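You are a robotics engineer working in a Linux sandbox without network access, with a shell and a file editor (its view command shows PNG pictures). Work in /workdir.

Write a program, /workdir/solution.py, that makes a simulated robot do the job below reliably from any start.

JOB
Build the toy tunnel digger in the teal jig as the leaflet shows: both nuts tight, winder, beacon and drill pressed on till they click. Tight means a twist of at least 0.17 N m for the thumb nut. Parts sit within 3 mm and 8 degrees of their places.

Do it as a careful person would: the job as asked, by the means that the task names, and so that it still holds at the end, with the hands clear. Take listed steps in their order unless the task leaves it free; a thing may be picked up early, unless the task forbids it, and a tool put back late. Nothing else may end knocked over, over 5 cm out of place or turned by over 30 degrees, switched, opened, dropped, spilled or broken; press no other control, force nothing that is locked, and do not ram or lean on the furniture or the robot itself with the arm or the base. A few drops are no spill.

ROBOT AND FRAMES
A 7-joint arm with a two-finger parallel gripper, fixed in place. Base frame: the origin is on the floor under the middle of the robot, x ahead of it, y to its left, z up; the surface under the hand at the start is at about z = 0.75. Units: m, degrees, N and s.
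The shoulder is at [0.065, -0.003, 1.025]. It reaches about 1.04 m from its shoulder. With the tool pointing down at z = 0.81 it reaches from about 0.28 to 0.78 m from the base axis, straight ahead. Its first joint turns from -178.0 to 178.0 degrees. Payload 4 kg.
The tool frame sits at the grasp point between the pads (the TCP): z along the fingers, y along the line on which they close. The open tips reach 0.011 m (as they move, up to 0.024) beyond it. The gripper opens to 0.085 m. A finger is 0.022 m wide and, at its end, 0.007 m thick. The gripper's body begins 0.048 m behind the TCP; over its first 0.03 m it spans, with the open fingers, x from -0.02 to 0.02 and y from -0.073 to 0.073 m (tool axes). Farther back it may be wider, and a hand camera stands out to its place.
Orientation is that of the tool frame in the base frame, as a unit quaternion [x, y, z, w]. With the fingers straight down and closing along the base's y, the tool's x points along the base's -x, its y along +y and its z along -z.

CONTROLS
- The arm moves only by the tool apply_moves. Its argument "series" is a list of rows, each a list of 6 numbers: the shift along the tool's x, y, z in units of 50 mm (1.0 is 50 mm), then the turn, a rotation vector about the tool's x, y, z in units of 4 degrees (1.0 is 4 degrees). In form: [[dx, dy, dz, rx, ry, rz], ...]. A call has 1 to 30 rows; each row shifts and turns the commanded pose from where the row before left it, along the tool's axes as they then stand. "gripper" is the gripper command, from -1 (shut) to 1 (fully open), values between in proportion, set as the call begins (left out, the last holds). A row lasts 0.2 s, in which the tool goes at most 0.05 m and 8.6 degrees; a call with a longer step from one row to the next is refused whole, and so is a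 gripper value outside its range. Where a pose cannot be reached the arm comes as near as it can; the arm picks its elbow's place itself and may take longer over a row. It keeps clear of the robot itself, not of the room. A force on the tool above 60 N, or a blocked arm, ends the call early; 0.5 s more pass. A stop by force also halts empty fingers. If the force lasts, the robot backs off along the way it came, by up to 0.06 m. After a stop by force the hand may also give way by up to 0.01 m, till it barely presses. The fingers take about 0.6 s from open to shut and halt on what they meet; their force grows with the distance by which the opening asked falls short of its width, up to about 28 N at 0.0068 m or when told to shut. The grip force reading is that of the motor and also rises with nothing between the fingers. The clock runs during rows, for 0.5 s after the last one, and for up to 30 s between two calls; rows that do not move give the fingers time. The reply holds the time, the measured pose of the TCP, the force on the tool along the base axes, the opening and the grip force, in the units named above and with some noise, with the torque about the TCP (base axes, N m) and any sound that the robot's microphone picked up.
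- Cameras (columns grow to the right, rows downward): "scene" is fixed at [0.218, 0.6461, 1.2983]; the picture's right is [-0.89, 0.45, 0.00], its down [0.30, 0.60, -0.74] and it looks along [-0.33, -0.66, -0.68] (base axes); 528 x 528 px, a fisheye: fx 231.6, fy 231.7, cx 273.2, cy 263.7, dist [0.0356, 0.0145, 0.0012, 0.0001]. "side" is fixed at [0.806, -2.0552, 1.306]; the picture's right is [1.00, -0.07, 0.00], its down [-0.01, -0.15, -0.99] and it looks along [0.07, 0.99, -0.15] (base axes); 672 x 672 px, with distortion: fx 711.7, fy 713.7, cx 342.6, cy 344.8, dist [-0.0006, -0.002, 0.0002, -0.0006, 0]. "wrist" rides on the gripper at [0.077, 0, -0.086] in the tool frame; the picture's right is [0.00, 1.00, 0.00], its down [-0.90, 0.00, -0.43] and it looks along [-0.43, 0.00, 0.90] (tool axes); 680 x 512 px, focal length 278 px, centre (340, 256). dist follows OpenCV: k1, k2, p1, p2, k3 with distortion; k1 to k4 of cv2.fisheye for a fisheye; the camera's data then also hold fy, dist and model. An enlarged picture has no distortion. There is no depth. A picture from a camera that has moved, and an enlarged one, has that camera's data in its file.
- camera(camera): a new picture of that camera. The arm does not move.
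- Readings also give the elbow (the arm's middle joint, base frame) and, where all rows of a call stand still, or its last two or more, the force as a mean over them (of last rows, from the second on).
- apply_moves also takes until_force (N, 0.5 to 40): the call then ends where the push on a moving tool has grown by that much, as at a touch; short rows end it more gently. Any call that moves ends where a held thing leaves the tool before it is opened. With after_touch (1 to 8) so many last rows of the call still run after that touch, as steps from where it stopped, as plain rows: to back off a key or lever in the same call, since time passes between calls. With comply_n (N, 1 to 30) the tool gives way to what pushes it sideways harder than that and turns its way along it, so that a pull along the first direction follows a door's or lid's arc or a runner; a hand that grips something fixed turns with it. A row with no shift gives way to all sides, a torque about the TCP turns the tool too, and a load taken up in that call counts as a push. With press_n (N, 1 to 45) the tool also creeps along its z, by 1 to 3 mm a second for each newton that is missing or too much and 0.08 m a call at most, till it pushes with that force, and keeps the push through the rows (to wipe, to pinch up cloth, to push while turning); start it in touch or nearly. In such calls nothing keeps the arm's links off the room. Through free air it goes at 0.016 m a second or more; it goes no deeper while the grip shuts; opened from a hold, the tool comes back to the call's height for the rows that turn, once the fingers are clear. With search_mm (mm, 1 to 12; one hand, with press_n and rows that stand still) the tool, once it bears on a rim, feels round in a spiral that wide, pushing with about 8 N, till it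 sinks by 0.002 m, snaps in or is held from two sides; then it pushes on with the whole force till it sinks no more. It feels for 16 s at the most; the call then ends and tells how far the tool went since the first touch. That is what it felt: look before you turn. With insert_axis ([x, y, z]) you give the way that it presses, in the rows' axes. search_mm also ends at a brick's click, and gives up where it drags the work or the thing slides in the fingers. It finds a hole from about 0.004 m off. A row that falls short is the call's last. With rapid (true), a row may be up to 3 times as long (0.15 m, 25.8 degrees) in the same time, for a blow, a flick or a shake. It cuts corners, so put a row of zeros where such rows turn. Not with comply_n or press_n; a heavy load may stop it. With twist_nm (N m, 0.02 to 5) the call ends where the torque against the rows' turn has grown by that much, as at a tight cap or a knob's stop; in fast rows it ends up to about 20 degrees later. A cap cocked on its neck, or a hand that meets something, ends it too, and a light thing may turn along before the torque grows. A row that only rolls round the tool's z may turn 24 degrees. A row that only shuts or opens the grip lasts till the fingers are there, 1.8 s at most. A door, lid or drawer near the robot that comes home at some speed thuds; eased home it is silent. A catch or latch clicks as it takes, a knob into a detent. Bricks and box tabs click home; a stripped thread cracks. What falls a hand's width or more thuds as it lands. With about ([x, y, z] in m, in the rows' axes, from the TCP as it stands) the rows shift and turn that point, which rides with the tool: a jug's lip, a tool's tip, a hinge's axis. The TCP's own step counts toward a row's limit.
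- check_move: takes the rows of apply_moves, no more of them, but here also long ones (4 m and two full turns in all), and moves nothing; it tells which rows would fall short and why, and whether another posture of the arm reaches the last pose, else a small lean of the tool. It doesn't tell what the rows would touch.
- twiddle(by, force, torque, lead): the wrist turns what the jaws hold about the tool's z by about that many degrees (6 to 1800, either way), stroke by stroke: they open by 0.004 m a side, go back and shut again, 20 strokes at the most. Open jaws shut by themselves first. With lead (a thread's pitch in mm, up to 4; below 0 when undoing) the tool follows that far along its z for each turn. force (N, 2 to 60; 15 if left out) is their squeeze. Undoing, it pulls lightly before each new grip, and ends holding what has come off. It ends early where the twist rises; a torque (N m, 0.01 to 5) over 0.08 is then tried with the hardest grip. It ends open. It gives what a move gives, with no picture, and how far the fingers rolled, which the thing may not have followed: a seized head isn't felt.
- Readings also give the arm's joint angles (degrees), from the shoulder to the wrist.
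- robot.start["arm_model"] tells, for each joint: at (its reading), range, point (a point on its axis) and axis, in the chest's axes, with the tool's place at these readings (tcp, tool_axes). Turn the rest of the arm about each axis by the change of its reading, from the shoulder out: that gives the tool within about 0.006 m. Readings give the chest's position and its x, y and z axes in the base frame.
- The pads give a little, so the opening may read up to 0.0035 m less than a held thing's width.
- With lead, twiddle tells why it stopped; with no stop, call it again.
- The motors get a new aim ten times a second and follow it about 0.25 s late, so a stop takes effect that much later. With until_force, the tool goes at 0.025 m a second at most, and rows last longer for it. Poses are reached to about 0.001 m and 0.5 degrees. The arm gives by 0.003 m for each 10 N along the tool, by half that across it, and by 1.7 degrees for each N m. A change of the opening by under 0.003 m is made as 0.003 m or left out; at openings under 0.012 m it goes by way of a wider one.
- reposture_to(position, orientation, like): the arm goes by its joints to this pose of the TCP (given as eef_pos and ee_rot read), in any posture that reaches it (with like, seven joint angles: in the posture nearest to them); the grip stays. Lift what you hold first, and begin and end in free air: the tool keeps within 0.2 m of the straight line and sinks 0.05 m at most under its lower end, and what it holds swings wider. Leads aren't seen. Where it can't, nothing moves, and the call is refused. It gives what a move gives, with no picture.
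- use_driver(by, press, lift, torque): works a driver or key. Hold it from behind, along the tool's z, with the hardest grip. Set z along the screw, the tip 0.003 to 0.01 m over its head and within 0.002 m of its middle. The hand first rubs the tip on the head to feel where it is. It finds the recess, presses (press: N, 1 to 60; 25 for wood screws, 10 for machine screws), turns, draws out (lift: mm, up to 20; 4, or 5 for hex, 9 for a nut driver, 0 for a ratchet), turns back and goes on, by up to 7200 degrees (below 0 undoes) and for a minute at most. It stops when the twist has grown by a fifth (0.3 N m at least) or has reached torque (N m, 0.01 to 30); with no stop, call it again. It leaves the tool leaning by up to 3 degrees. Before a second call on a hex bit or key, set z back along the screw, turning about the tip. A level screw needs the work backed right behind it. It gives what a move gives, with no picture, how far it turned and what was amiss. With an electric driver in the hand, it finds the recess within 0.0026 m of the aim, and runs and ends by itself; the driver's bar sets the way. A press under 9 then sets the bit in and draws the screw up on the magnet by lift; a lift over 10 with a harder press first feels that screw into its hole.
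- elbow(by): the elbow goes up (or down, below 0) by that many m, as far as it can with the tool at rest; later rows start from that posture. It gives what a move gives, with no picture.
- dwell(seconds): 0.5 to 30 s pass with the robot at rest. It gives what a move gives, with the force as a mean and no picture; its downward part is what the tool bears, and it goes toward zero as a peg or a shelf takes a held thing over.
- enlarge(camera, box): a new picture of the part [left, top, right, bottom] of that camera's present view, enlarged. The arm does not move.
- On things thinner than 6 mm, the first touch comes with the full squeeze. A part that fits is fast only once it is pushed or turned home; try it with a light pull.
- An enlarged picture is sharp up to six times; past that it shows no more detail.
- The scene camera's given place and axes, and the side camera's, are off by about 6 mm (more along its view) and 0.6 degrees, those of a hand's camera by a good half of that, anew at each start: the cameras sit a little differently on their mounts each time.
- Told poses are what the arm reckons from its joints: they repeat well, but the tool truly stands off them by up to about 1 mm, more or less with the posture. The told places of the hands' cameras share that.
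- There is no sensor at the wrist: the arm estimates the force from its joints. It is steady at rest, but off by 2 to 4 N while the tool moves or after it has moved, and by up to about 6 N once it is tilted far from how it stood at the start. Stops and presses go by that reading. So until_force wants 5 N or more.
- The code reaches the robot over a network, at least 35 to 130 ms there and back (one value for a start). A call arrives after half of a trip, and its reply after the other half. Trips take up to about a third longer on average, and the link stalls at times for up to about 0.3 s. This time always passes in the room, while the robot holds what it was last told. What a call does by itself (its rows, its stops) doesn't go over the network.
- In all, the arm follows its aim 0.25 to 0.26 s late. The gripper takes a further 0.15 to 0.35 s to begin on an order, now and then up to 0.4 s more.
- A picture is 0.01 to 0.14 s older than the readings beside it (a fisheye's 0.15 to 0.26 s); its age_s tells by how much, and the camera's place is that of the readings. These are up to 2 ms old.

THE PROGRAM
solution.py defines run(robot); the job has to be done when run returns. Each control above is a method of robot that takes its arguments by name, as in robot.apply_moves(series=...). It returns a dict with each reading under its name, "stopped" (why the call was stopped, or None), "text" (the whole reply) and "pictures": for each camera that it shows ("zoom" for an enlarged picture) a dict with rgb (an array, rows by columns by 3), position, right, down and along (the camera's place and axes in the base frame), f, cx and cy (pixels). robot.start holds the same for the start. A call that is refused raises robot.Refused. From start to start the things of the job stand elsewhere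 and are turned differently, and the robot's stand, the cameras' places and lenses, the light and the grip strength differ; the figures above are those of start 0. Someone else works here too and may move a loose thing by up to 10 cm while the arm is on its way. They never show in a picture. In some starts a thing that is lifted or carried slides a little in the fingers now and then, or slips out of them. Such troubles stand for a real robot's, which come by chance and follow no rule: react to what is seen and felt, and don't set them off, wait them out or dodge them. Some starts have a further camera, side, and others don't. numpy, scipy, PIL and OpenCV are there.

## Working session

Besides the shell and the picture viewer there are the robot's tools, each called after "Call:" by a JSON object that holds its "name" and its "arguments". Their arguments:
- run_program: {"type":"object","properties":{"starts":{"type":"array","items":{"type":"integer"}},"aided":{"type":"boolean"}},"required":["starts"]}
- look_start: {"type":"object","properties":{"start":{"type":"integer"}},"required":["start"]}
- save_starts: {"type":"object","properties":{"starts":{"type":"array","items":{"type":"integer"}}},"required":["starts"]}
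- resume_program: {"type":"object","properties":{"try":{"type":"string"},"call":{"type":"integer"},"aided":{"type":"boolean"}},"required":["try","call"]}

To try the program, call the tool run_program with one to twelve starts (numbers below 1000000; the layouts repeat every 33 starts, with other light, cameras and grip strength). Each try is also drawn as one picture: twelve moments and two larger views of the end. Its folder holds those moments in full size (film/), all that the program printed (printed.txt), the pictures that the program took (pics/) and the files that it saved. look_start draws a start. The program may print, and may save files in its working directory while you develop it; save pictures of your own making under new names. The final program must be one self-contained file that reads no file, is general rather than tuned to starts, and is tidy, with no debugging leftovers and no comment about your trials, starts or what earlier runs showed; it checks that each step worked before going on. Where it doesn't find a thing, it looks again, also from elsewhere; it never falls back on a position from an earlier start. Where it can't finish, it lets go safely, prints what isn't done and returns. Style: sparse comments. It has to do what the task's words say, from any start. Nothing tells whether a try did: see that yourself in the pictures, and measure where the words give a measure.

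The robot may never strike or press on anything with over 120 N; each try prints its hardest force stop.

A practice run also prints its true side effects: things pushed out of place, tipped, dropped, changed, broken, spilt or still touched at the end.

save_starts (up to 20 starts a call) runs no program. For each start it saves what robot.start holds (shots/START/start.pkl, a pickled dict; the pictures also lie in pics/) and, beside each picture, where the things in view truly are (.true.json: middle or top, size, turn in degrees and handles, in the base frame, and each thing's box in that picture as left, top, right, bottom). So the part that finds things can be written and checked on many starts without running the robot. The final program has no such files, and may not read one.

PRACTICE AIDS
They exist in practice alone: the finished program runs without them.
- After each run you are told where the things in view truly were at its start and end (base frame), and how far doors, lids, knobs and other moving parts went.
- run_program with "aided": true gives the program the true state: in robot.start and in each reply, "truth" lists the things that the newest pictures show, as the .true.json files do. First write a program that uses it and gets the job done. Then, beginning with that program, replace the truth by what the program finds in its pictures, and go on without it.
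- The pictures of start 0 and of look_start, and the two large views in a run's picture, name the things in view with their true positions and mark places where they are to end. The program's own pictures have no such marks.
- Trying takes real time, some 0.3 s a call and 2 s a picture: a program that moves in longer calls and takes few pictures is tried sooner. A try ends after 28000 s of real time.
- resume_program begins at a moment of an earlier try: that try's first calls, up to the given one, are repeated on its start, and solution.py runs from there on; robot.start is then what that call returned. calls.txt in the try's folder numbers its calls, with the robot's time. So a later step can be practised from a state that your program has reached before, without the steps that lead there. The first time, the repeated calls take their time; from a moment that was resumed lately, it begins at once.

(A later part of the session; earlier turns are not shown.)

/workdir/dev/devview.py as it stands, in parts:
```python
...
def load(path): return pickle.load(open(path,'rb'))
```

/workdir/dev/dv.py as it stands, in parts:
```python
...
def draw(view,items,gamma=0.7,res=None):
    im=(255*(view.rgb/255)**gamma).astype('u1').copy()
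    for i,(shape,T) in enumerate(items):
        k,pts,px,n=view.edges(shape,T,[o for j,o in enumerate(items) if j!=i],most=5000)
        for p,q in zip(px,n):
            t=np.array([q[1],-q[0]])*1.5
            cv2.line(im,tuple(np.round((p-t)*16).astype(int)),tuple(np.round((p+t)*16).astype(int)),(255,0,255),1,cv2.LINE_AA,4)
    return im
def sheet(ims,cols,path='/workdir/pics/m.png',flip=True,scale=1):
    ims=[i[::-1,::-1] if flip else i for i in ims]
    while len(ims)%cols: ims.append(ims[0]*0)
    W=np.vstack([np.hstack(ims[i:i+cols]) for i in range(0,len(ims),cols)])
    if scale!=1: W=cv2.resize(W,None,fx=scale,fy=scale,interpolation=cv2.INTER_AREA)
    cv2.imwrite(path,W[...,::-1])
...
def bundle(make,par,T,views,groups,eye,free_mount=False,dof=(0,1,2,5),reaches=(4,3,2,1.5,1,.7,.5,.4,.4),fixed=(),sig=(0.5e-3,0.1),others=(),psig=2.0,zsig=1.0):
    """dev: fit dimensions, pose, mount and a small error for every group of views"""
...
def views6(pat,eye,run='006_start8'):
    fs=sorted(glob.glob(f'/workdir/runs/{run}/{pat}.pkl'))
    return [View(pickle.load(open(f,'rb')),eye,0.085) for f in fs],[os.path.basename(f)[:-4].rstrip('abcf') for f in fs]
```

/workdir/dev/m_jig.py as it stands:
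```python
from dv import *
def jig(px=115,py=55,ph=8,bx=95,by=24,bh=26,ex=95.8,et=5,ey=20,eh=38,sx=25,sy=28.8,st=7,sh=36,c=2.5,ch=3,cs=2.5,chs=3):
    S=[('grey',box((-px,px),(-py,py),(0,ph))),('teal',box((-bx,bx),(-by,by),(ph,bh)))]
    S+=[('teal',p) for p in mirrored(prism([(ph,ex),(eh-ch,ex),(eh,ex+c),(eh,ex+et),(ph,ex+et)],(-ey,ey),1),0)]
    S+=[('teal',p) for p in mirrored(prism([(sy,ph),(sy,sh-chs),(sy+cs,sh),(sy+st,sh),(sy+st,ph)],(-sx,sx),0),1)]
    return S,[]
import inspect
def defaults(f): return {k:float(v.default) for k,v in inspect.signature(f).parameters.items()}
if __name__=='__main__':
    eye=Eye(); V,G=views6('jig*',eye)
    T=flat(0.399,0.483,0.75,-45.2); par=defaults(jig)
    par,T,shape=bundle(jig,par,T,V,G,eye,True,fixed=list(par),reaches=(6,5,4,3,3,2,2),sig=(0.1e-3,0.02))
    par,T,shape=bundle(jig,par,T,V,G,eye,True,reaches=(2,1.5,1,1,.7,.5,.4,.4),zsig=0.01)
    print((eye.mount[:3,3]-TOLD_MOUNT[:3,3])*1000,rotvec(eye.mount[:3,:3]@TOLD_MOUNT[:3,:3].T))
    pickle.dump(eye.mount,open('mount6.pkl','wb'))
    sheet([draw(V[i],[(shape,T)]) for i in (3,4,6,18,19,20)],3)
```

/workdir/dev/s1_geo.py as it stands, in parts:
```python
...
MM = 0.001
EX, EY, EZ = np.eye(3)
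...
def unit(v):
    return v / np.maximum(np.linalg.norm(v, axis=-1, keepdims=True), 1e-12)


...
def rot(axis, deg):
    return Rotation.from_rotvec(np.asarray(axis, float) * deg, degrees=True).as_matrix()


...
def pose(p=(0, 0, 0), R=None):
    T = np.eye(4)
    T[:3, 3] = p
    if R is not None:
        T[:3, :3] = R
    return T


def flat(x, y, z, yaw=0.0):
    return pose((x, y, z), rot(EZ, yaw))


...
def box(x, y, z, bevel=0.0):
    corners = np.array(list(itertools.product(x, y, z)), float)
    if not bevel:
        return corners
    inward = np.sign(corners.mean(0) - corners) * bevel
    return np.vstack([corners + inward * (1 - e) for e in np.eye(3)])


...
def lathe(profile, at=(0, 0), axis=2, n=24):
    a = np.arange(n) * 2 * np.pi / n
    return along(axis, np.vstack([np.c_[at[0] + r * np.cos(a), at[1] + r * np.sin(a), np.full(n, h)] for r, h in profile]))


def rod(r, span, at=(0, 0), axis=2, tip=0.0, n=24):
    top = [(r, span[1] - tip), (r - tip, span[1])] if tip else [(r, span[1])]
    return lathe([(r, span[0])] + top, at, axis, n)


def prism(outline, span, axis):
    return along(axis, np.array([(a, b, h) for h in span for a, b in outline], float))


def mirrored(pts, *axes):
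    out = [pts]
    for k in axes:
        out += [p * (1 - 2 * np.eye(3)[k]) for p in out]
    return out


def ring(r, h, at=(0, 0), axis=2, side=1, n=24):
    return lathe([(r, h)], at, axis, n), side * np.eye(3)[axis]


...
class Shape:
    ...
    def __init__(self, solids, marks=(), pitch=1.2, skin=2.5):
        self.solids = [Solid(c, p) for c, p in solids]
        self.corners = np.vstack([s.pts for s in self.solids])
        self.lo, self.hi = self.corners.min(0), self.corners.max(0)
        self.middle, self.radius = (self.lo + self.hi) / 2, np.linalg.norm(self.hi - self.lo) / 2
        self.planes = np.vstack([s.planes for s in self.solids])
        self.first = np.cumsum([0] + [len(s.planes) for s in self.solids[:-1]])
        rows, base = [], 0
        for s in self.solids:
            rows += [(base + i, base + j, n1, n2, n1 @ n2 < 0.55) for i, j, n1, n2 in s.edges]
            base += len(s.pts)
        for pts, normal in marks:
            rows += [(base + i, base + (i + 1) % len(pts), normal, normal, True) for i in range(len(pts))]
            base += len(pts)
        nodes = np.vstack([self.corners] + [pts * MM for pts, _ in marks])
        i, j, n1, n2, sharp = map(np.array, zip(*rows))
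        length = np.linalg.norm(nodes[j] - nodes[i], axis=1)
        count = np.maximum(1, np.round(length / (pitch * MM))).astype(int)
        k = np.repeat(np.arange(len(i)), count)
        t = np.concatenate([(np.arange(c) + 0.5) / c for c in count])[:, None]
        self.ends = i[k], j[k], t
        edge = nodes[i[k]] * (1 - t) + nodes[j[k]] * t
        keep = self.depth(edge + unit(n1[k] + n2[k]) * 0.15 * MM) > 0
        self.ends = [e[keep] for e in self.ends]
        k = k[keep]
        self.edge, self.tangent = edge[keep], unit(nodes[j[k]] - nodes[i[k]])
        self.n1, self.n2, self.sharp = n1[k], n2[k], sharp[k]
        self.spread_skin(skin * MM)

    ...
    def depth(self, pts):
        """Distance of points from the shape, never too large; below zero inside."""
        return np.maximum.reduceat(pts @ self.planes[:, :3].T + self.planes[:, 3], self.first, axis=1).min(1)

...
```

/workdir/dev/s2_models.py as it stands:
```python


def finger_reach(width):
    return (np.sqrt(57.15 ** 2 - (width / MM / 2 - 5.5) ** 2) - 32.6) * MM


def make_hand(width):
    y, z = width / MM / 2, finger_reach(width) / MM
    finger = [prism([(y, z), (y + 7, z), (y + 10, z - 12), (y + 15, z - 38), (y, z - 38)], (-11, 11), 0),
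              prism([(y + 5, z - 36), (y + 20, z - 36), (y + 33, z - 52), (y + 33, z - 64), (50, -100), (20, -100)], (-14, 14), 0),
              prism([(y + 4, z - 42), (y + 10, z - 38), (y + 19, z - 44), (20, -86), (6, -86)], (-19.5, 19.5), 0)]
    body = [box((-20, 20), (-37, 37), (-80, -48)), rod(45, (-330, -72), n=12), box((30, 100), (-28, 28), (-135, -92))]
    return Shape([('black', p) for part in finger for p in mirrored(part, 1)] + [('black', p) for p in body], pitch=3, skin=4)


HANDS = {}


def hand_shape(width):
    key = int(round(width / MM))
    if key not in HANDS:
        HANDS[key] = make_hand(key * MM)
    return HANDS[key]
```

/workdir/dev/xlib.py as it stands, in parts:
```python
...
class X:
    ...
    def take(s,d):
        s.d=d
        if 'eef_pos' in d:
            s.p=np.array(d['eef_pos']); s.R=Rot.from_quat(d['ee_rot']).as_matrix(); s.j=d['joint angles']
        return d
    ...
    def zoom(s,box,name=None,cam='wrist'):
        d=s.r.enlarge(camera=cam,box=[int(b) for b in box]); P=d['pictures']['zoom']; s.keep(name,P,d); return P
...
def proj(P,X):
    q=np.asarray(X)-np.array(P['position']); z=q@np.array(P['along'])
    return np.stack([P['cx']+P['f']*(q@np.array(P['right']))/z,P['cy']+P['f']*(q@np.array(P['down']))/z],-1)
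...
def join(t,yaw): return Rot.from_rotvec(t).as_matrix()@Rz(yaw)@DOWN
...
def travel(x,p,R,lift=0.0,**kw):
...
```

View /workdir/pics/m.png

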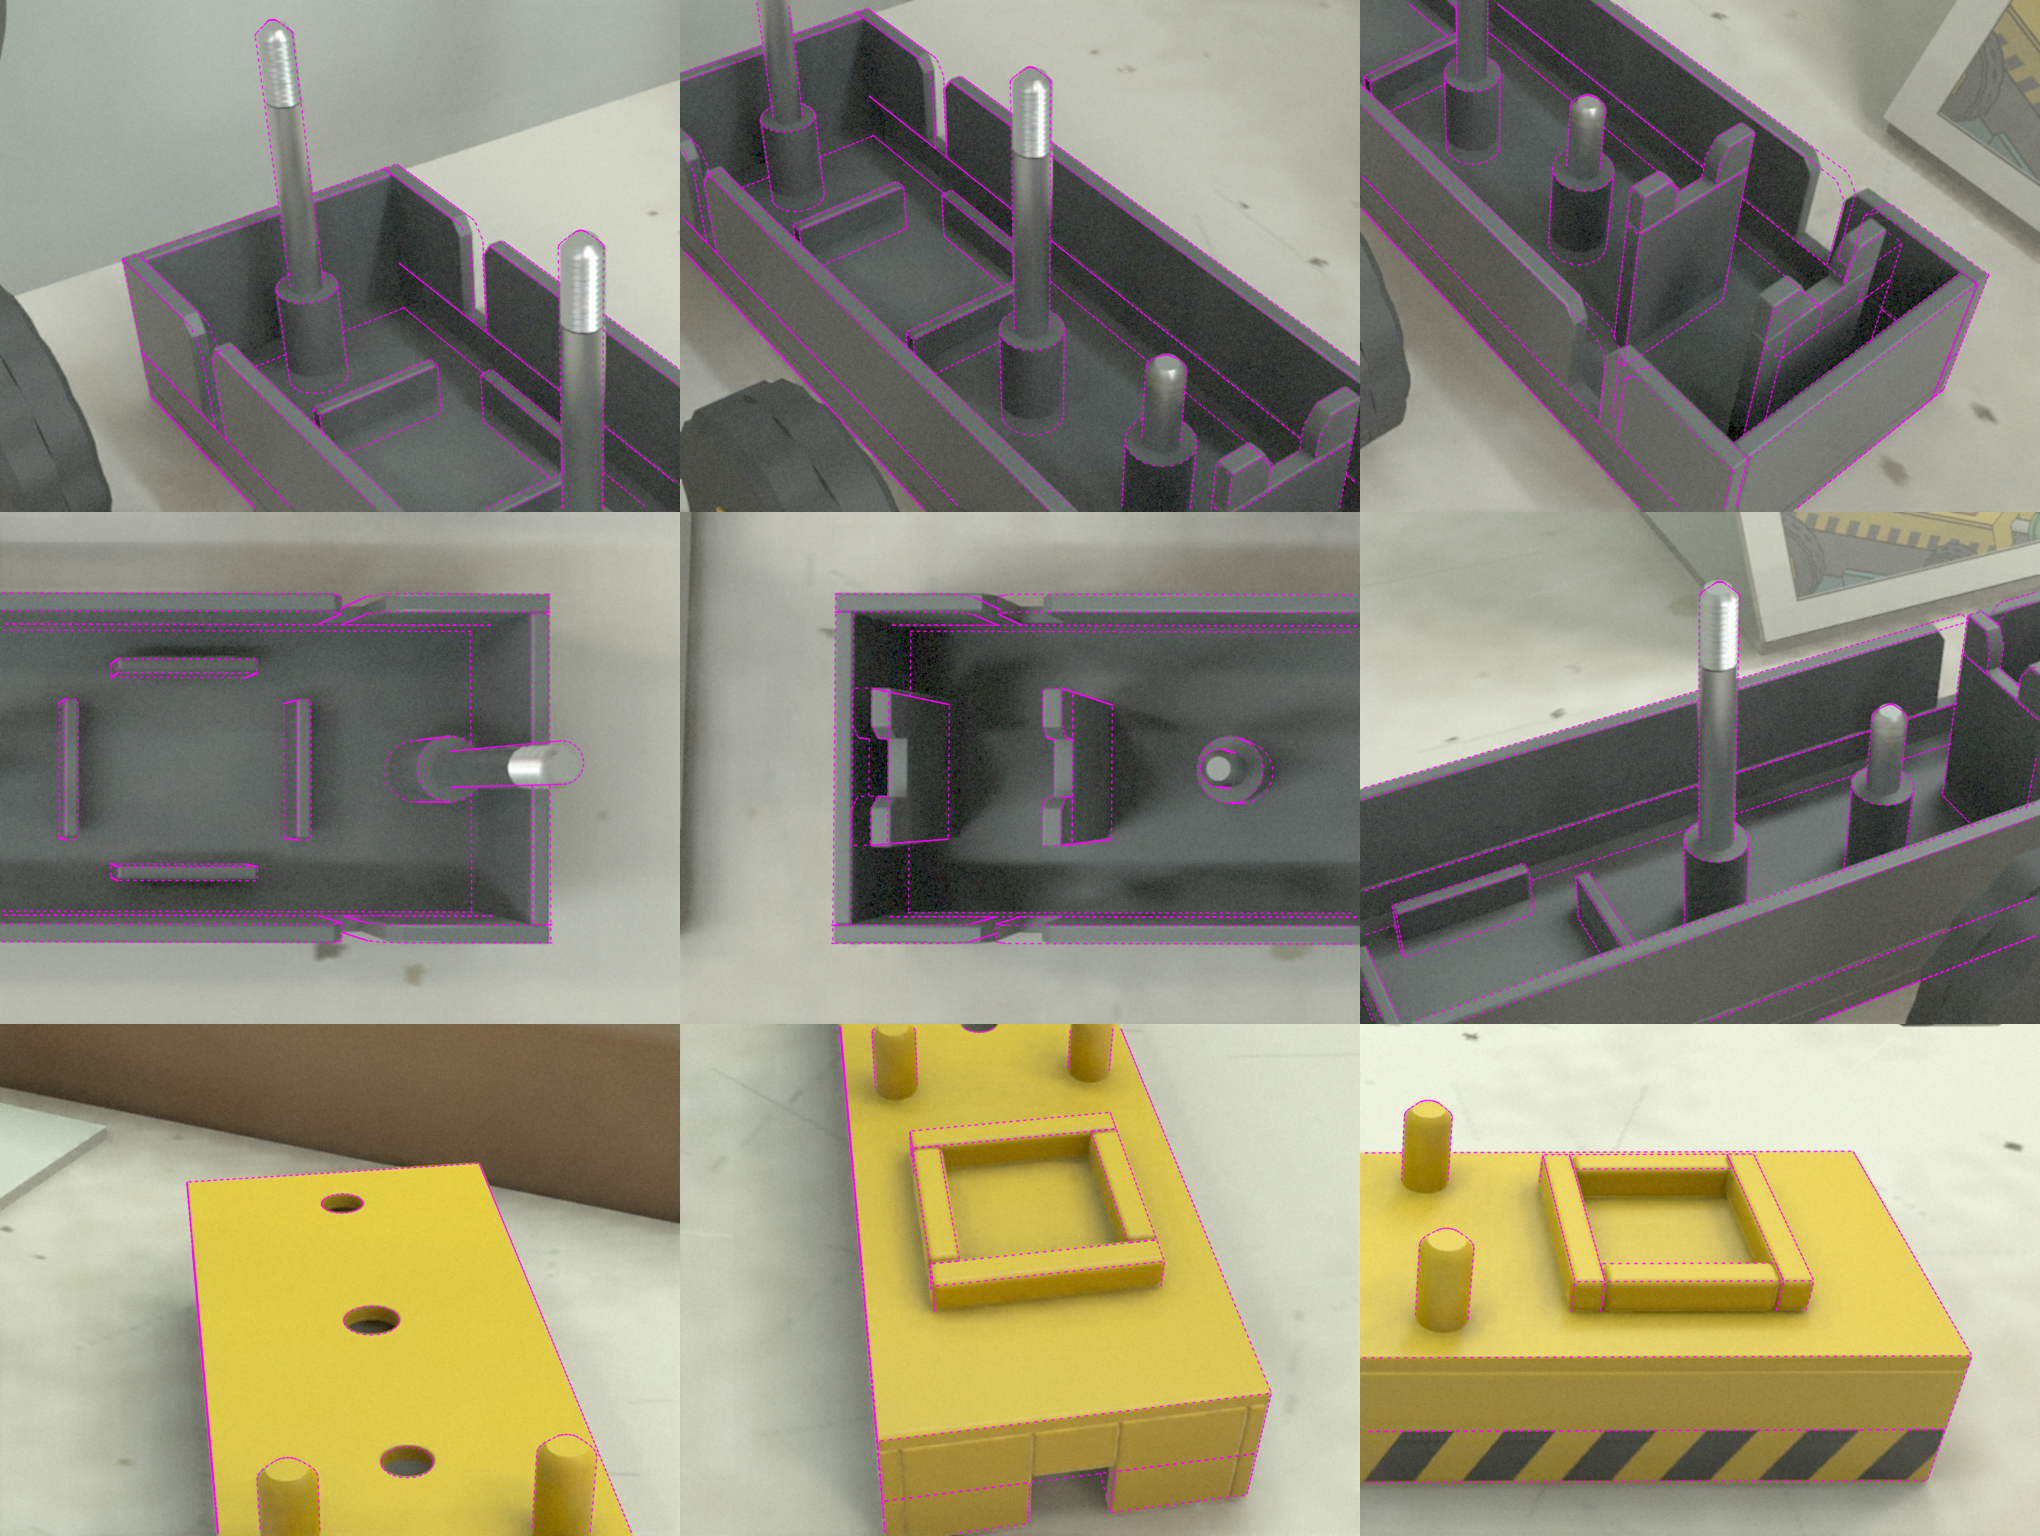

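```bash
cd /workdir/dev; python3 - <<'E'
s=open('s1_geo.py').read()
s=s.replace("""        keep = self.depth(edge + unit(n1[k] + n2[k]) * 0.15 * MM) > 0
""","""        keep = np.all([self.depth(edge + (0.15 * a - 0.05 * b) * MM) > 0 for a, b in ((n1[k], n2[k]), (n2[k], n1[k]))], 0)
""")
open('s1_geo.py','w').write(s)
E
cat > m_small.py <<'E'
from m_big import *
def axle(r=26.6,y0=32,y1=44,sr=3,rb=25.5,b=1.5):
    return [('steel',rod(sr,(-y0,y0),axis=1))]+[('black',p) for p in mirrored(lathe([(rb,y0),(r,y0+b),(r,y1-b),(rb,y1)],axis=1,n=32),1)],[]
def motor(a=18,b=16,h=44,bv=1.0,sr=2.5,top=65,cr=11,cz=22):
    return [('white',box((-a,a),(-b,b),(0,h),bv)),('steel',rod(sr,(h,top),tip=1))],[ring(cr,s*b,(cz,0),1,s) for s in (-1,1)]
def gear(r=16,t=6,hr=6,h=22,ir=3.3): return [('red',rod(r,(0,t))),('red',rod(hr,(t,h)))],[ring(ir,h)]
def shaft(x0=-44,x1=-34,pr=10.6,x2=-27,x3=-7,br=7,sr=3.5,x4=24,x5=28,fr=10,x6=44,er=7.5):
    return [('green',rod(pr,(x0,x1),axis=0)),('steel',rod(sr,(x1,x4),axis=0)),('green',rod(br,(x2,x3),axis=0)),('green',rod(fr,(x4,x5),axis=0)),('green',rod(er,(x5,x6),axis=0,tip=1.2))],[]
def nut(r=12,h=14,ir=3.2): return [('yellow',rod(r,(0,h)))],[ring(ir,h)]
def pipe(r=7,h=46,fr=8.2,fh=3,ir=4.6): return [('grey',rod(fr,(0,fh))),('grey',rod(r,(fh,h)))],[ring(ir,h)]
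def beacon(r=9,h1=13,r2=7,h2=17.5,r3=3,h=20): return [('blue',lathe([(r,0),(r,h1),(r2,h2),(r3,h)]))],[]
def seat(a=12,b=12,h=14,t=6,H=30,bv=0.6): return [('red',box((-a,a),(-b,b),(0,h),bv)),('red',box((-a,-a+t),(-b,b),(h-1,H),bv))],[]
def cab(a=22,t=3,h1=15,p=6,h2=38,h3=42,pr=2.5,top=48):
    k='orange'; S=[(k,box((-a,a),(-a,a),(h2,h3),.5)),(k,rod(pr,(h3,top),tip=1))]
    S+=[(k,q) for q in mirrored(box((a-t,a),(-a,a),(0,h1)),0)+mirrored(box((-a+t,a-t),(a-t,a),(0,h1)),1)+mirrored(box((a-p,a),(a-p,a),(h1,h2)),0,1)]
    return S,[]
def winder(fr=8.5,fh=3,r=6.5,h=16,w0=5,z1=24,w=15,z2=29,w2=12,H=32,t=2.5):
    return [('steel',rod(fr,(0,fh))),('steel',rod(r,(fh,h))),('steel',prism([(h,-w0),(z1,-w),(z2,-w),(H,-w2),(H,w2),(z2,w),(z1,w),(h,w0)],(-t,t),1))],[]
def drill(r=40,L=98,r2=1.5,hr=7.5,hx=6): return [('brown',lathe([(r,0),(r2,L)],axis=0,n=6))],[]
if __name__=='__main__':
    eye=Eye(pickle.load(open('mount6b.pkl','rb'))); ims=[]
    def go(name,make,T,show,par=None,pre=(2,1.5),**kw):
        par={**defaults(make),**(par or {})}; V,G=views6(name+'*',eye); print('==',name)
        par,T,shape=bundle(make,par,T,V,G,eye,reaches=pre+(2,2,1.5,1.5,1,1,.7,.7,.5,.4,.4),**{'zsig':.2,'psig':4,**kw})
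        ims.extend(draw(V[i],[(shape,T)],.6) for i in show); return T
    which=sys.argv[1]
    if which=='a':
        go('cha',chassis,flat(.239,.674,.7503,-43.1),(10,),dict(ar=-66,af=66,sb=10,s3=33,bh=20,ph=36,c1=57.5,c2=86.5,ch=42,ma=18.8,mb=16.6,mh=10.5,fl=3),(),fixed=['tip','fl'])
        go('axle',axle,flat(.194,.584,.777,-45),(0,1),dof=(0,1,2,5),zsig=1)
        go('motor',motor,flat(.161,.48,.7503,88),(2,3))
        go('shaft',shaft,flat(.267,.404,.772,-42),(1,3),pre=(4,4,3,3),zsig=2,dof=(0,1,2,3,4,5),fixed=['x6'])
        go('red',gear,flat(.051,.568,.7503),(0,),dof=(0,1,2))
        go('blue',gear,flat(.259,.504,.7503),(0,),dict(r=13,hr=5.5),dof=(0,1,2))
    else:
        go('nut',nut,flat(.305,.335,.7503),(0,),dof=(0,1,2))
        go('pipe',pipe,flat(.387,.342,.7503),(0,),dof=(0,1,2))
        go('beacon',beacon,flat(.427,.323,.7503),(0,),dof=(0,1,2))
        go('seat',seat,flat(.546,.409,.7503,-55),(3,))
        go('cab',cab,flat(.502,.164,.7503,145),(0,))
        go('winder',winder,flat(.644,.157,.7503,-169),(0,3))
        T=pose((.470,.305,.7503+.0327),rot(EZ,-45)@rot(EY,18.7))
        T=go('drill',drill,T,(1,3),pre=(15,15,12,12,8,8,6,6,4,4,3,3),dof=range(6),zsig=5,fixed=['hr','hx']); print(T.round(4))
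    sheet(ims,3)
E
python3 m_small.py a
```

```text
== cha
rms mm 0.29 pose [0.2384 0.6731 0.7504] -43.08
L=95.15(0.09), W=27.95(0.03), t=2.80(0.01), H=29.54(0.07), ar=-66.24(0.07), af=66.19(0.07), sw=3.80(0.03), sb=10.55(0.10), sc=1.89(0.06), s1=-82.41(0.08), s2=-0.07(0.04), s3=33.06(0.05), sr=2.99(0.01), sh=68.99(0.10), br=5.47(0.02), bh=19.61(0.08), ph=35.89(0.11), c1=57.71(0.06), c2=86.70(0.09), ct=1.48(0.02), cw=11.99(0.02), cb=33.65(0.09), ch=41.63(0.09), cg=4.40(0.05), mx=-40.03(0.04), ma=18.81(0.03), mb=16.79(0.03), mh=10.48(0.07)
view err mm [[0.0, -0.2, 0.0], [0.5, 0.4, -0.1], [0.6, -0.2, -0.1], [-0.4, -0.4, 0.0], [-0.3, 0.3, 0.1], [-0.5, 0.1, -0.5]]
== axle
rms mm 0.14100000000000001 pose [0.1931 0.5835 0.7776] -45.0
r=26.94(0.06), y0=31.14(0.06), y1=43.49(0.08), sr=2.96(0.02), rb=26.56(0.06), b=2.02(0.37)
view err mm [[-0.2, -0.3, -0.0], [-0.1, 0.1, -0.6], [0.4, 0.3, 0.2], [-0.2, -0.1, 0.3]]
== motor
rms mm 0.091 pose [0.1598 0.4792 0.7503] 88.36
a=17.96(0.04), b=15.91(0.04), h=44.73(0.17), bv=1.46(0.11), sr=2.50(0.03), top=64.85(0.16), cr=10.60(0.05), cz=24.33(0.13)
view err mm [[-0.0, 0.2, 0.2], [0.0, 0.0, -0.4], [0.2, -0.5, 0.1], [-0.3, 0.2, 0.2]]
== shaft
rms mm 0.091 pose [0.2666 0.4034 0.7727] -42.32
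x0=-43.91(0.18), x1=-33.89(0.16), pr=11.00(0.04), x2=-26.05(0.15), x3=-4.90(0.12), br=7.03(0.03), sr=4.00(0.03), x4=25.00(0.09), x5=28.45(0.09), fr=9.97(0.03), er=6.92(0.04)
view err mm [[0.2, 0.0, 0.1], [-0.0, 0.0, 0.2], [0.0, -0.0, -0.3], [-0.2, -0.0, 0.0]]
== red
rms mm 0.094 pose [0.0504 0.5674 0.7503] 0.0
r=17.61(0.05), t=7.11(0.12), hr=7.04(0.03), h=22.50(0.10), ir=3.52(0.04)
view err mm [[0.1, 0.2, 0.2], [0.0, 0.1, -0.1], [0.0, -0.2, -0.0], [-0.2, -0.1, 0.1]]
== blue
rms mm 0.096 pose [0.2584 0.5029 0.7502] 0.0
r=14.39(0.05), t=7.67(0.11), hr=6.24(0.03), h=22.86(0.10), ir=3.51(0.04)
view err mm [[0.0, -0.2, 0.3], [0.2, -0.0, -0.0], [-0.2, -0.1, 0.2], [-0.0, 0.2, 0.2]]
```

View /workdir/pics/m.png

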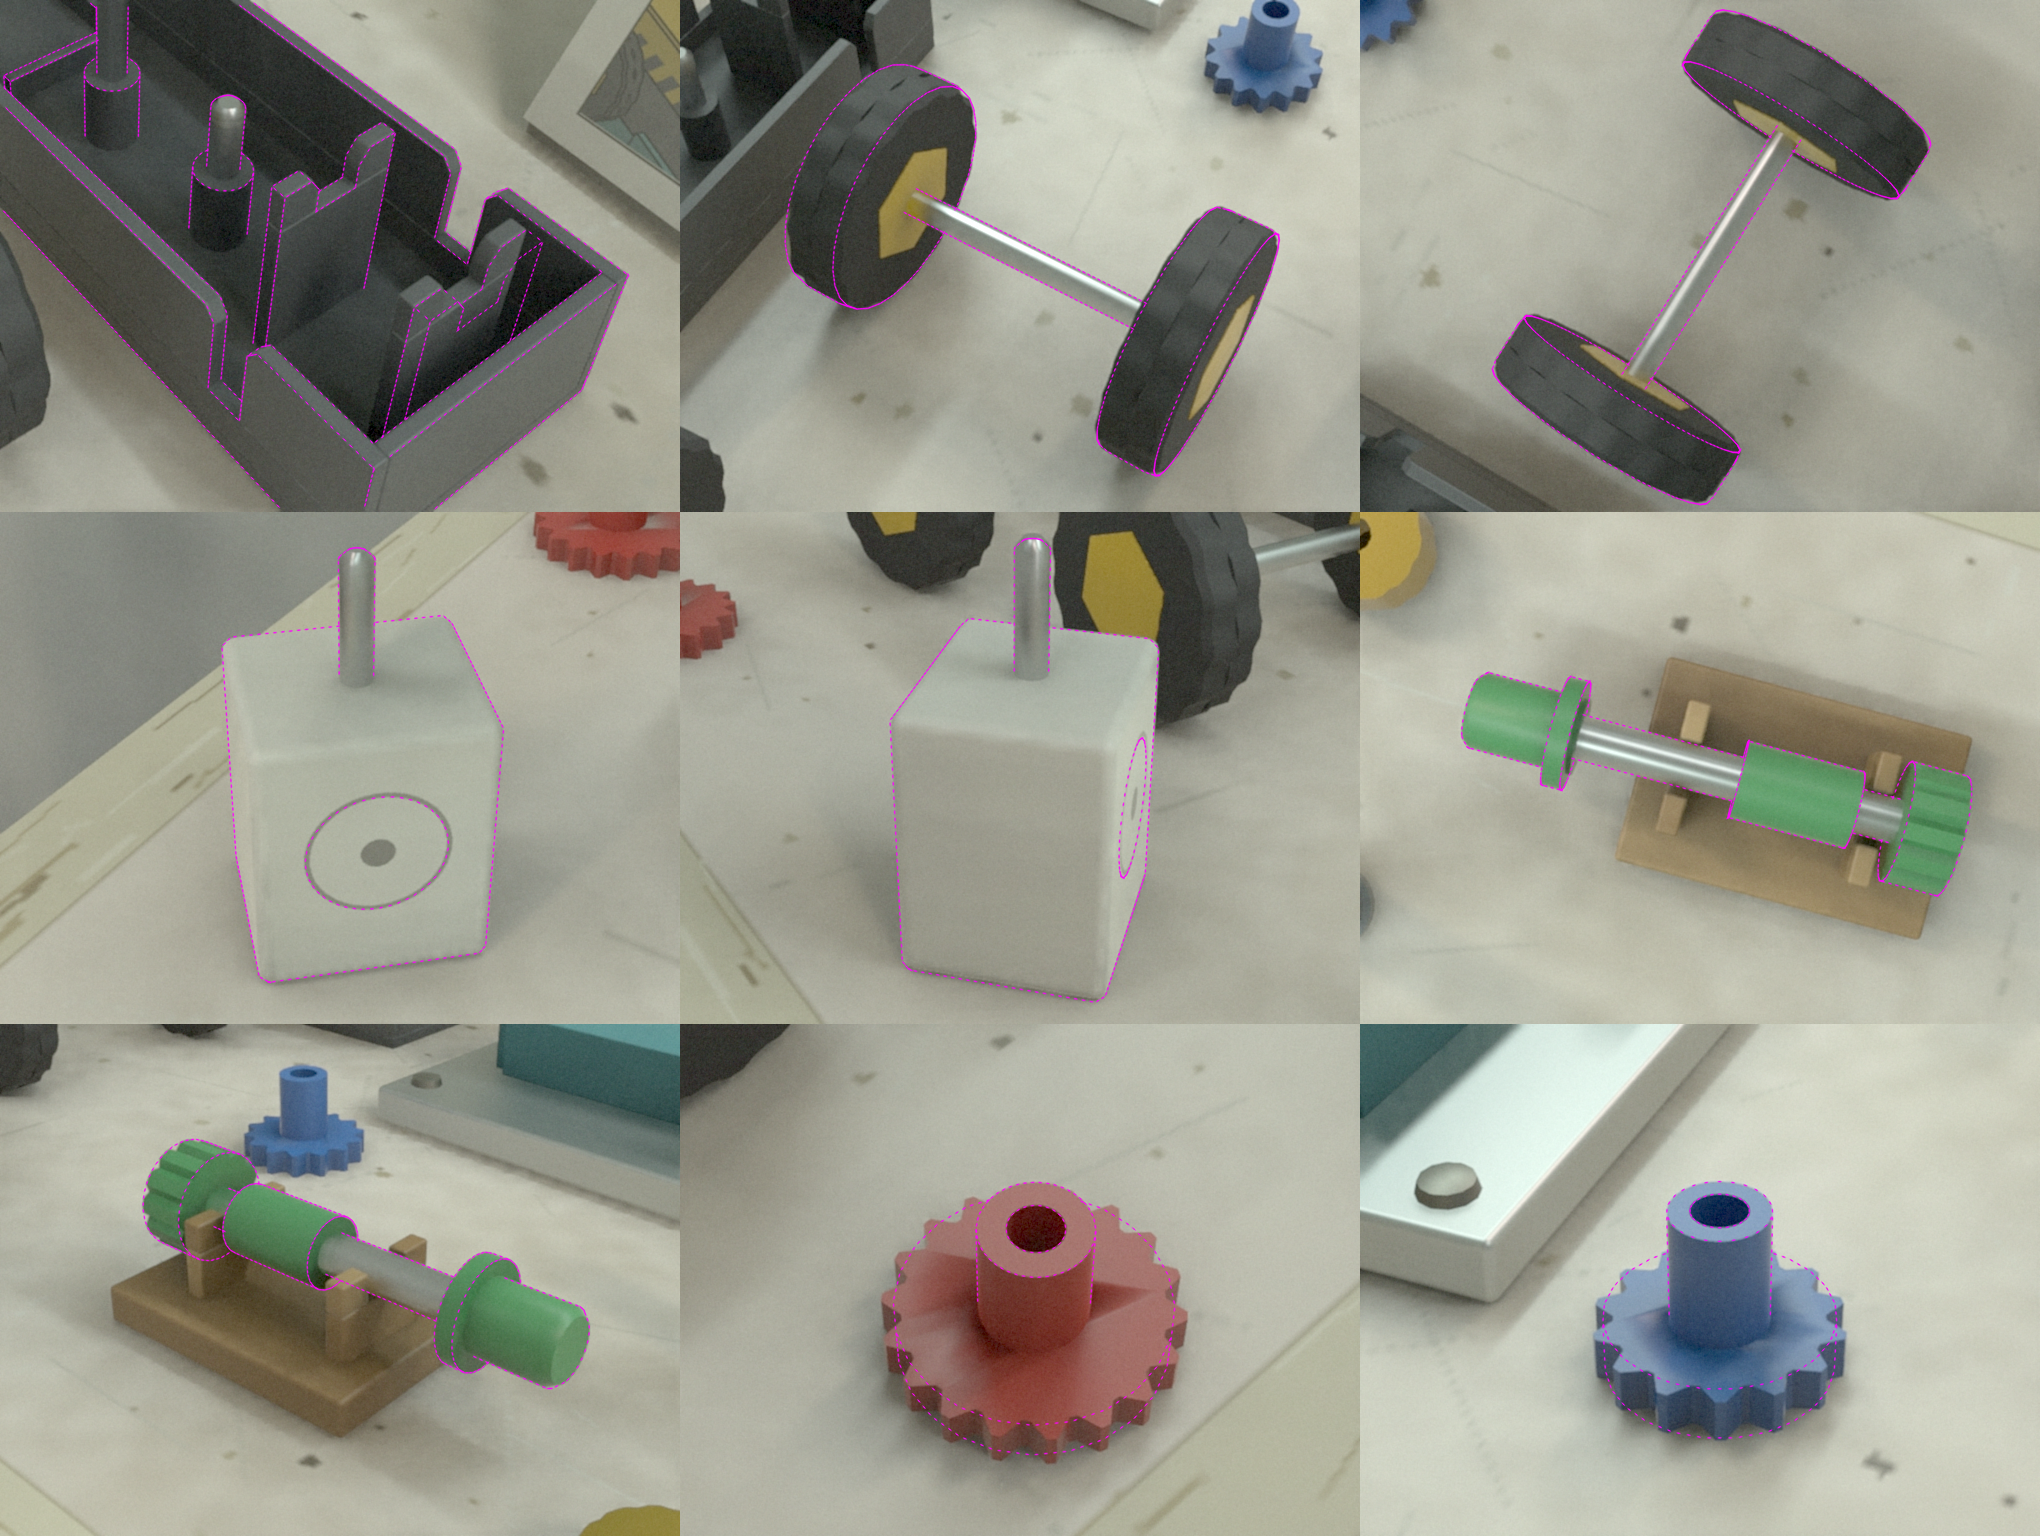

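```bash
cd /workdir/dev; python3 m_small.py b; python3 - <<'E'
from m_small import *
eye=Eye(pickle.load(open('mount6b.pkl','rb'))); V,G=views6('cha*',eye)
par={**defaults(chassis),**dict(ar=-66,af=66,sb=10.5,s3=33,bh=20,ph=36,c1=57.5,c2=83.5,ch=42,ma=18.8,mb=16.6,mh=10.5,fl=3,sw=3.8)}
bundle(chassis,par,flat(.2384,.6731,.7503,-43.1),V,G,eye,reaches=(1.5,1.5,1,1,.7,.7,.5,.4,.4),zsig=.1,fixed=['tip','fl'])
E
```

```text
== nut
rms mm 0.114 pose [0.3046 0.3343 0.7503] 0.0
r=12.41(0.03), h=14.00(0.07), ir=3.25(0.04)
view err mm [[0.0, -0.0, -0.0], [0.1, 0.2, 0.1], [-0.1, -0.1, -0.0], [-0.1, -0.0, -0.1]]
== pipe
rms mm 0.06499999999999999 pose [0.3862 0.3414 0.7503] 0.0
r=7.01(0.02), h=46.11(0.10), fr=8.54(0.04), fh=2.96(0.09), ir=4.55(0.04)
view err mm [[-0.1, 0.0, -0.0], [0.1, 0.0, -0.2], [0.1, -0.1, 0.1], [-0.1, 0.0, 0.0]]
== beacon
rms mm 0.034 pose [0.4265 0.3219 0.7503] -0.0
r=8.97(0.03), h1=14.02(0.26), r2=7.04(0.13), h2=18.03(0.15), r3=3.02(3.57), h=20.05(1.80)
view err mm [[0.0, 0.1, -0.0], [0.0, 0.0, -0.0], [0.0, -0.1, -0.2], [-0.1, -0.1, -0.0]]
== seat
rms mm 0.07200000000000001 pose [0.5458 0.4086 0.7503] -55.25
a=11.93(0.05), b=11.84(0.03), h=14.27(0.18), t=5.97(0.13), H=30.34(0.15), bv=0.87(0.11)
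view err mm [[0.6, -0.0, -0.2], [-0.0, 0.3, -0.1], [-0.2, 0.4, -0.1], [-0.3, -0.7, 0.4]]
== cab
rms mm 0.087 pose [0.5012 0.1629 0.7504] 145.07
a=21.90(0.03), t=2.71(0.04), h1=15.77(0.06), p=5.66(0.03), h2=37.09(0.08), h3=41.63(0.08), pr=3.01(0.05), top=46.24(0.16)
view err mm [[-0.1, 0.3, -0.0], [0.2, -0.0, -0.2], [-0.1, -0.3, -0.0], [0.1, 0.1, -0.1]]
== winder
rms mm 0.076 pose [0.6433 0.1558 0.7502] -169.03
fr=9.03(0.04), fh=3.72(0.11), r=7.01(0.03), h=15.73(0.11), w0=4.99(0.18), z1=22.84(0.16), w=14.87(0.05), z2=30.16(0.22), w2=12.21(0.18), H=32.59(0.11), t=2.39(0.03)
view err mm [[0.1, -0.2, 0.1], [-0.1, -0.1, -0.0], [-0.1, 0.1, 0.2], [0.1, 0.1, 0.3]]
== drill
rms mm 0.054 pose [0.4848 0.3057 0.7841] -44.95
r=40.52(0.07), L=97.71(0.22), r2=2.52(0.07)
view err mm [[-0.2, 0.3, 0.4], [-0.1, 0.1, -0.4], [-0.2, -0.5, 0.1], [0.4, 0.1, -0.1]]
[[ 6.706e-01  7.062e-01  2.271e-01  4.848e-01]
 [-6.693e-01  7.080e-01 -2.254e-01  3.057e-01]
 [-3.199e-01 -9.000e-04  9.474e-01  7.841e-01]
 [ 0.000e+00  0.000e+00  0.000e+00  1.000e+00]]
rms mm 0.244 pose [0.2384 0.6729 0.7503] -43.29
L=95.24(0.08), W=28.04(0.02), t=2.91(0.01), H=29.43(0.06), ar=-66.24(0.06), af=66.24(0.06), sw=3.84(0.02), sb=10.39(0.09), sc=1.93(0.06), s1=-82.35(0.07), s2=-0.02(0.03), s3=33.09(0.04), sr=3.01(0.01), sh=68.98(0.10), br=5.51(0.02), bh=19.61(0.08), ph=35.81(0.10), c1=57.76(0.05), c2=83.84(0.07), ct=1.47(0.02), cw=12.00(0.02), cb=33.53(0.09), ch=41.58(0.08), cg=4.49(0.04), mx=-40.04(0.04), ma=18.81(0.02), mb=16.77(0.02), mh=10.44(0.07)
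view err mm [[-0.3, -0.1, 0.2], [0.4, -0.2, -0.1], [0.1, -0.6, -0.1], [0.4, 0.2, 0.1], [0.1, 0.3, 0.1], [-0.6, 0.3, -0.3]]
```

View /workdir/pics/m.png

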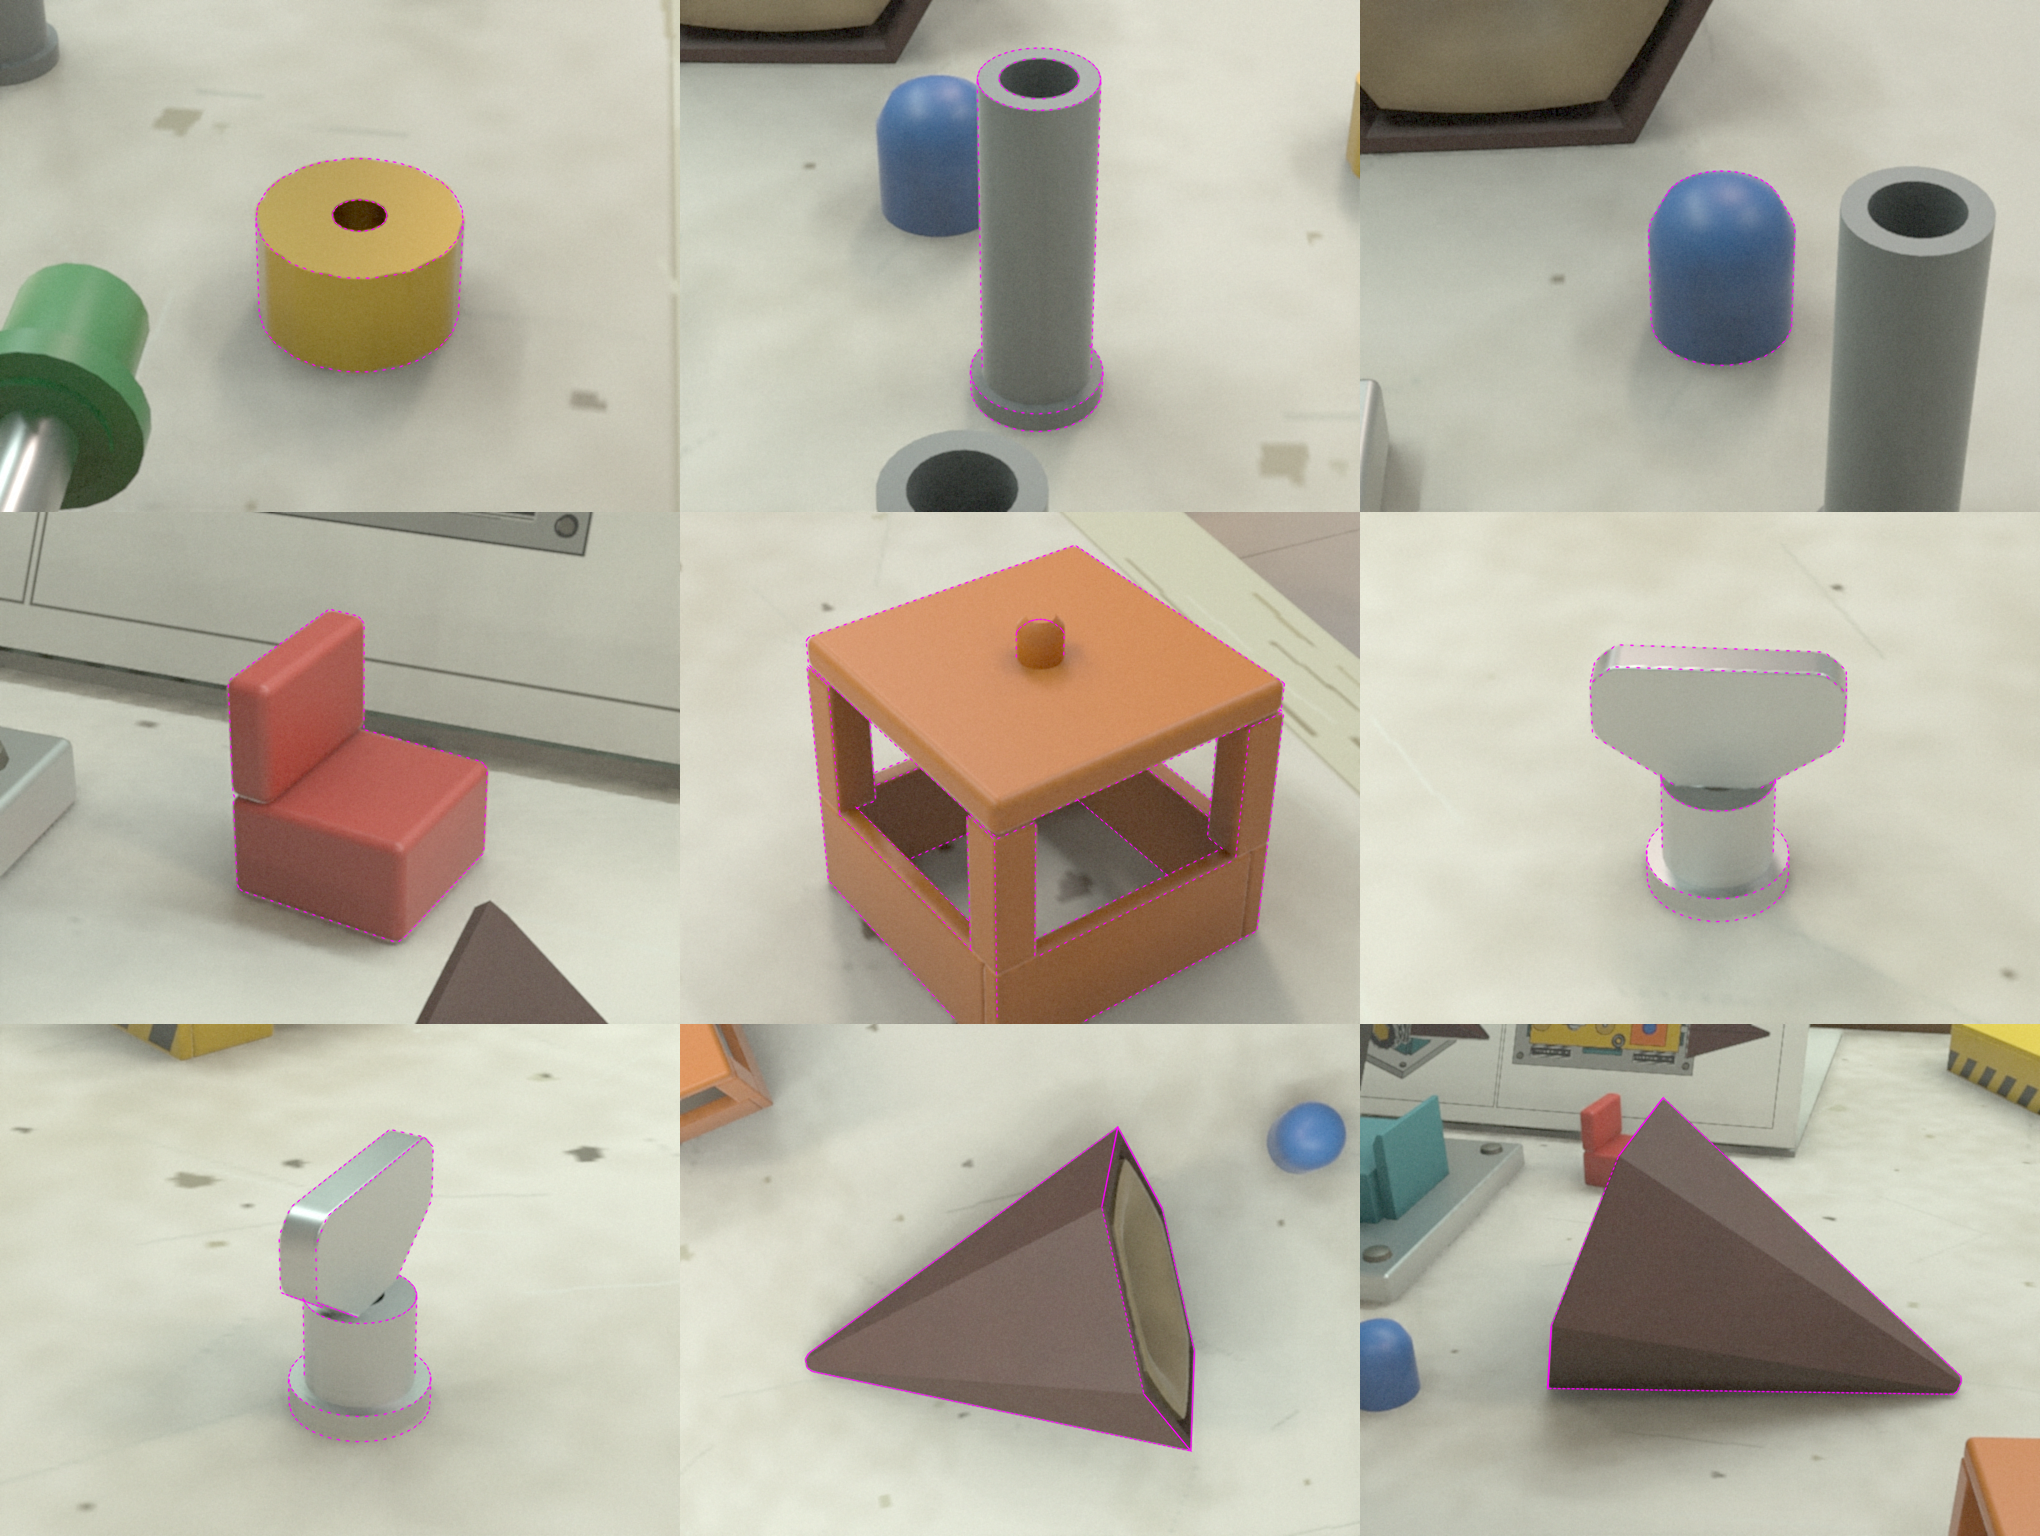

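```bash
cd /workdir/dev
cat > e3.py <<'E'
def run(robot):
    x=X(robot)
    def mv(rows,**kw):
        d=x.take(robot.apply_moves(series=rows,**kw)); return d
    def show(tag): print(tag,np.round((x.p-p)*1000,1),np.round(np.degrees(Rot.from_matrix(R.T@x.R).as_rotvec()),2),'F',x.d['wrist_force'],x.d['torque'],x.d['clock'],x.d['stopped'],x.d['gripper_width'])
    p=np.array([0.60,0.08,0.86]); R=join(np.zeros(3),-80)
    travel(x,p,R); show('arr')
    Z=[0]*6
    for i in range(3): mv([Z]); show('zero')
    for d in (0.2,0.2,0.5,-0.5,1,-1.4): mv([[d/50,0,0,0,0,0],Z]); show(f'x{d}')
    for i in range(2): mv([[0.8,0,0,0,0,0]]); mv([[-0.8,0,0,0,0,0]]); show('to and fro')
    mv([Z,Z]); show('zero')
    mv([[0,0,0,0,0,6]]*5); print(x.j,x.d['clock']); mv([[0,0,0,0,0,-6]]*5); print(x.j); show('roll')
    mv([[0,0,0,0,0,2]]*15); print(x.j,x.d['clock']); mv([[0,0,0,0,0,-2]]*15); print(x.j); show('roll')
    S=robot.start['pictures']['side']
    for yaw in (-90,0):
        travel(x,p+[0,0,0.05],join(np.zeros(3),yaw-0.0 if yaw else -178))
        for g in (1,-0.4):
            mv([Z],gripper=g); u,v=proj(S,x.p+[0,0,0.08]); x.zoom([u-56,v-56,u+56,v+56],f'side{yaw}_{g}','side')
            x.zoom([190,270,490,496],f'fing{yaw}_{g}'); print(x.d['gripper_width'])
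    travel(x,p,R); mv([Z],gripper=-1); show('shut')
    mv([[0,0,0.8,0,0,0]]*2); show('near')
    d=mv([[0,0,0.1,0,0,0]]*4,until_force=6); show('touch'); print(d['text'])
    for i in range(2): mv([Z,Z]); show('zero')
    for i in range(3): mv([[0,0,0.02,0,0,0],Z,Z]); show('push')
    for i in range(3): mv([[0,0,-0.04,0,0,0],Z,Z]); show('back')
    d=mv([Z]*10,press_n=15); show('press'); print(d['text'])
    mv([Z,Z]); show('zero')
    mv([[0,0,-0.8,0,0,0]]*2); show('up')
E
cat xlib.py e3.py > ../solution.py
```

```text
(no output)
```

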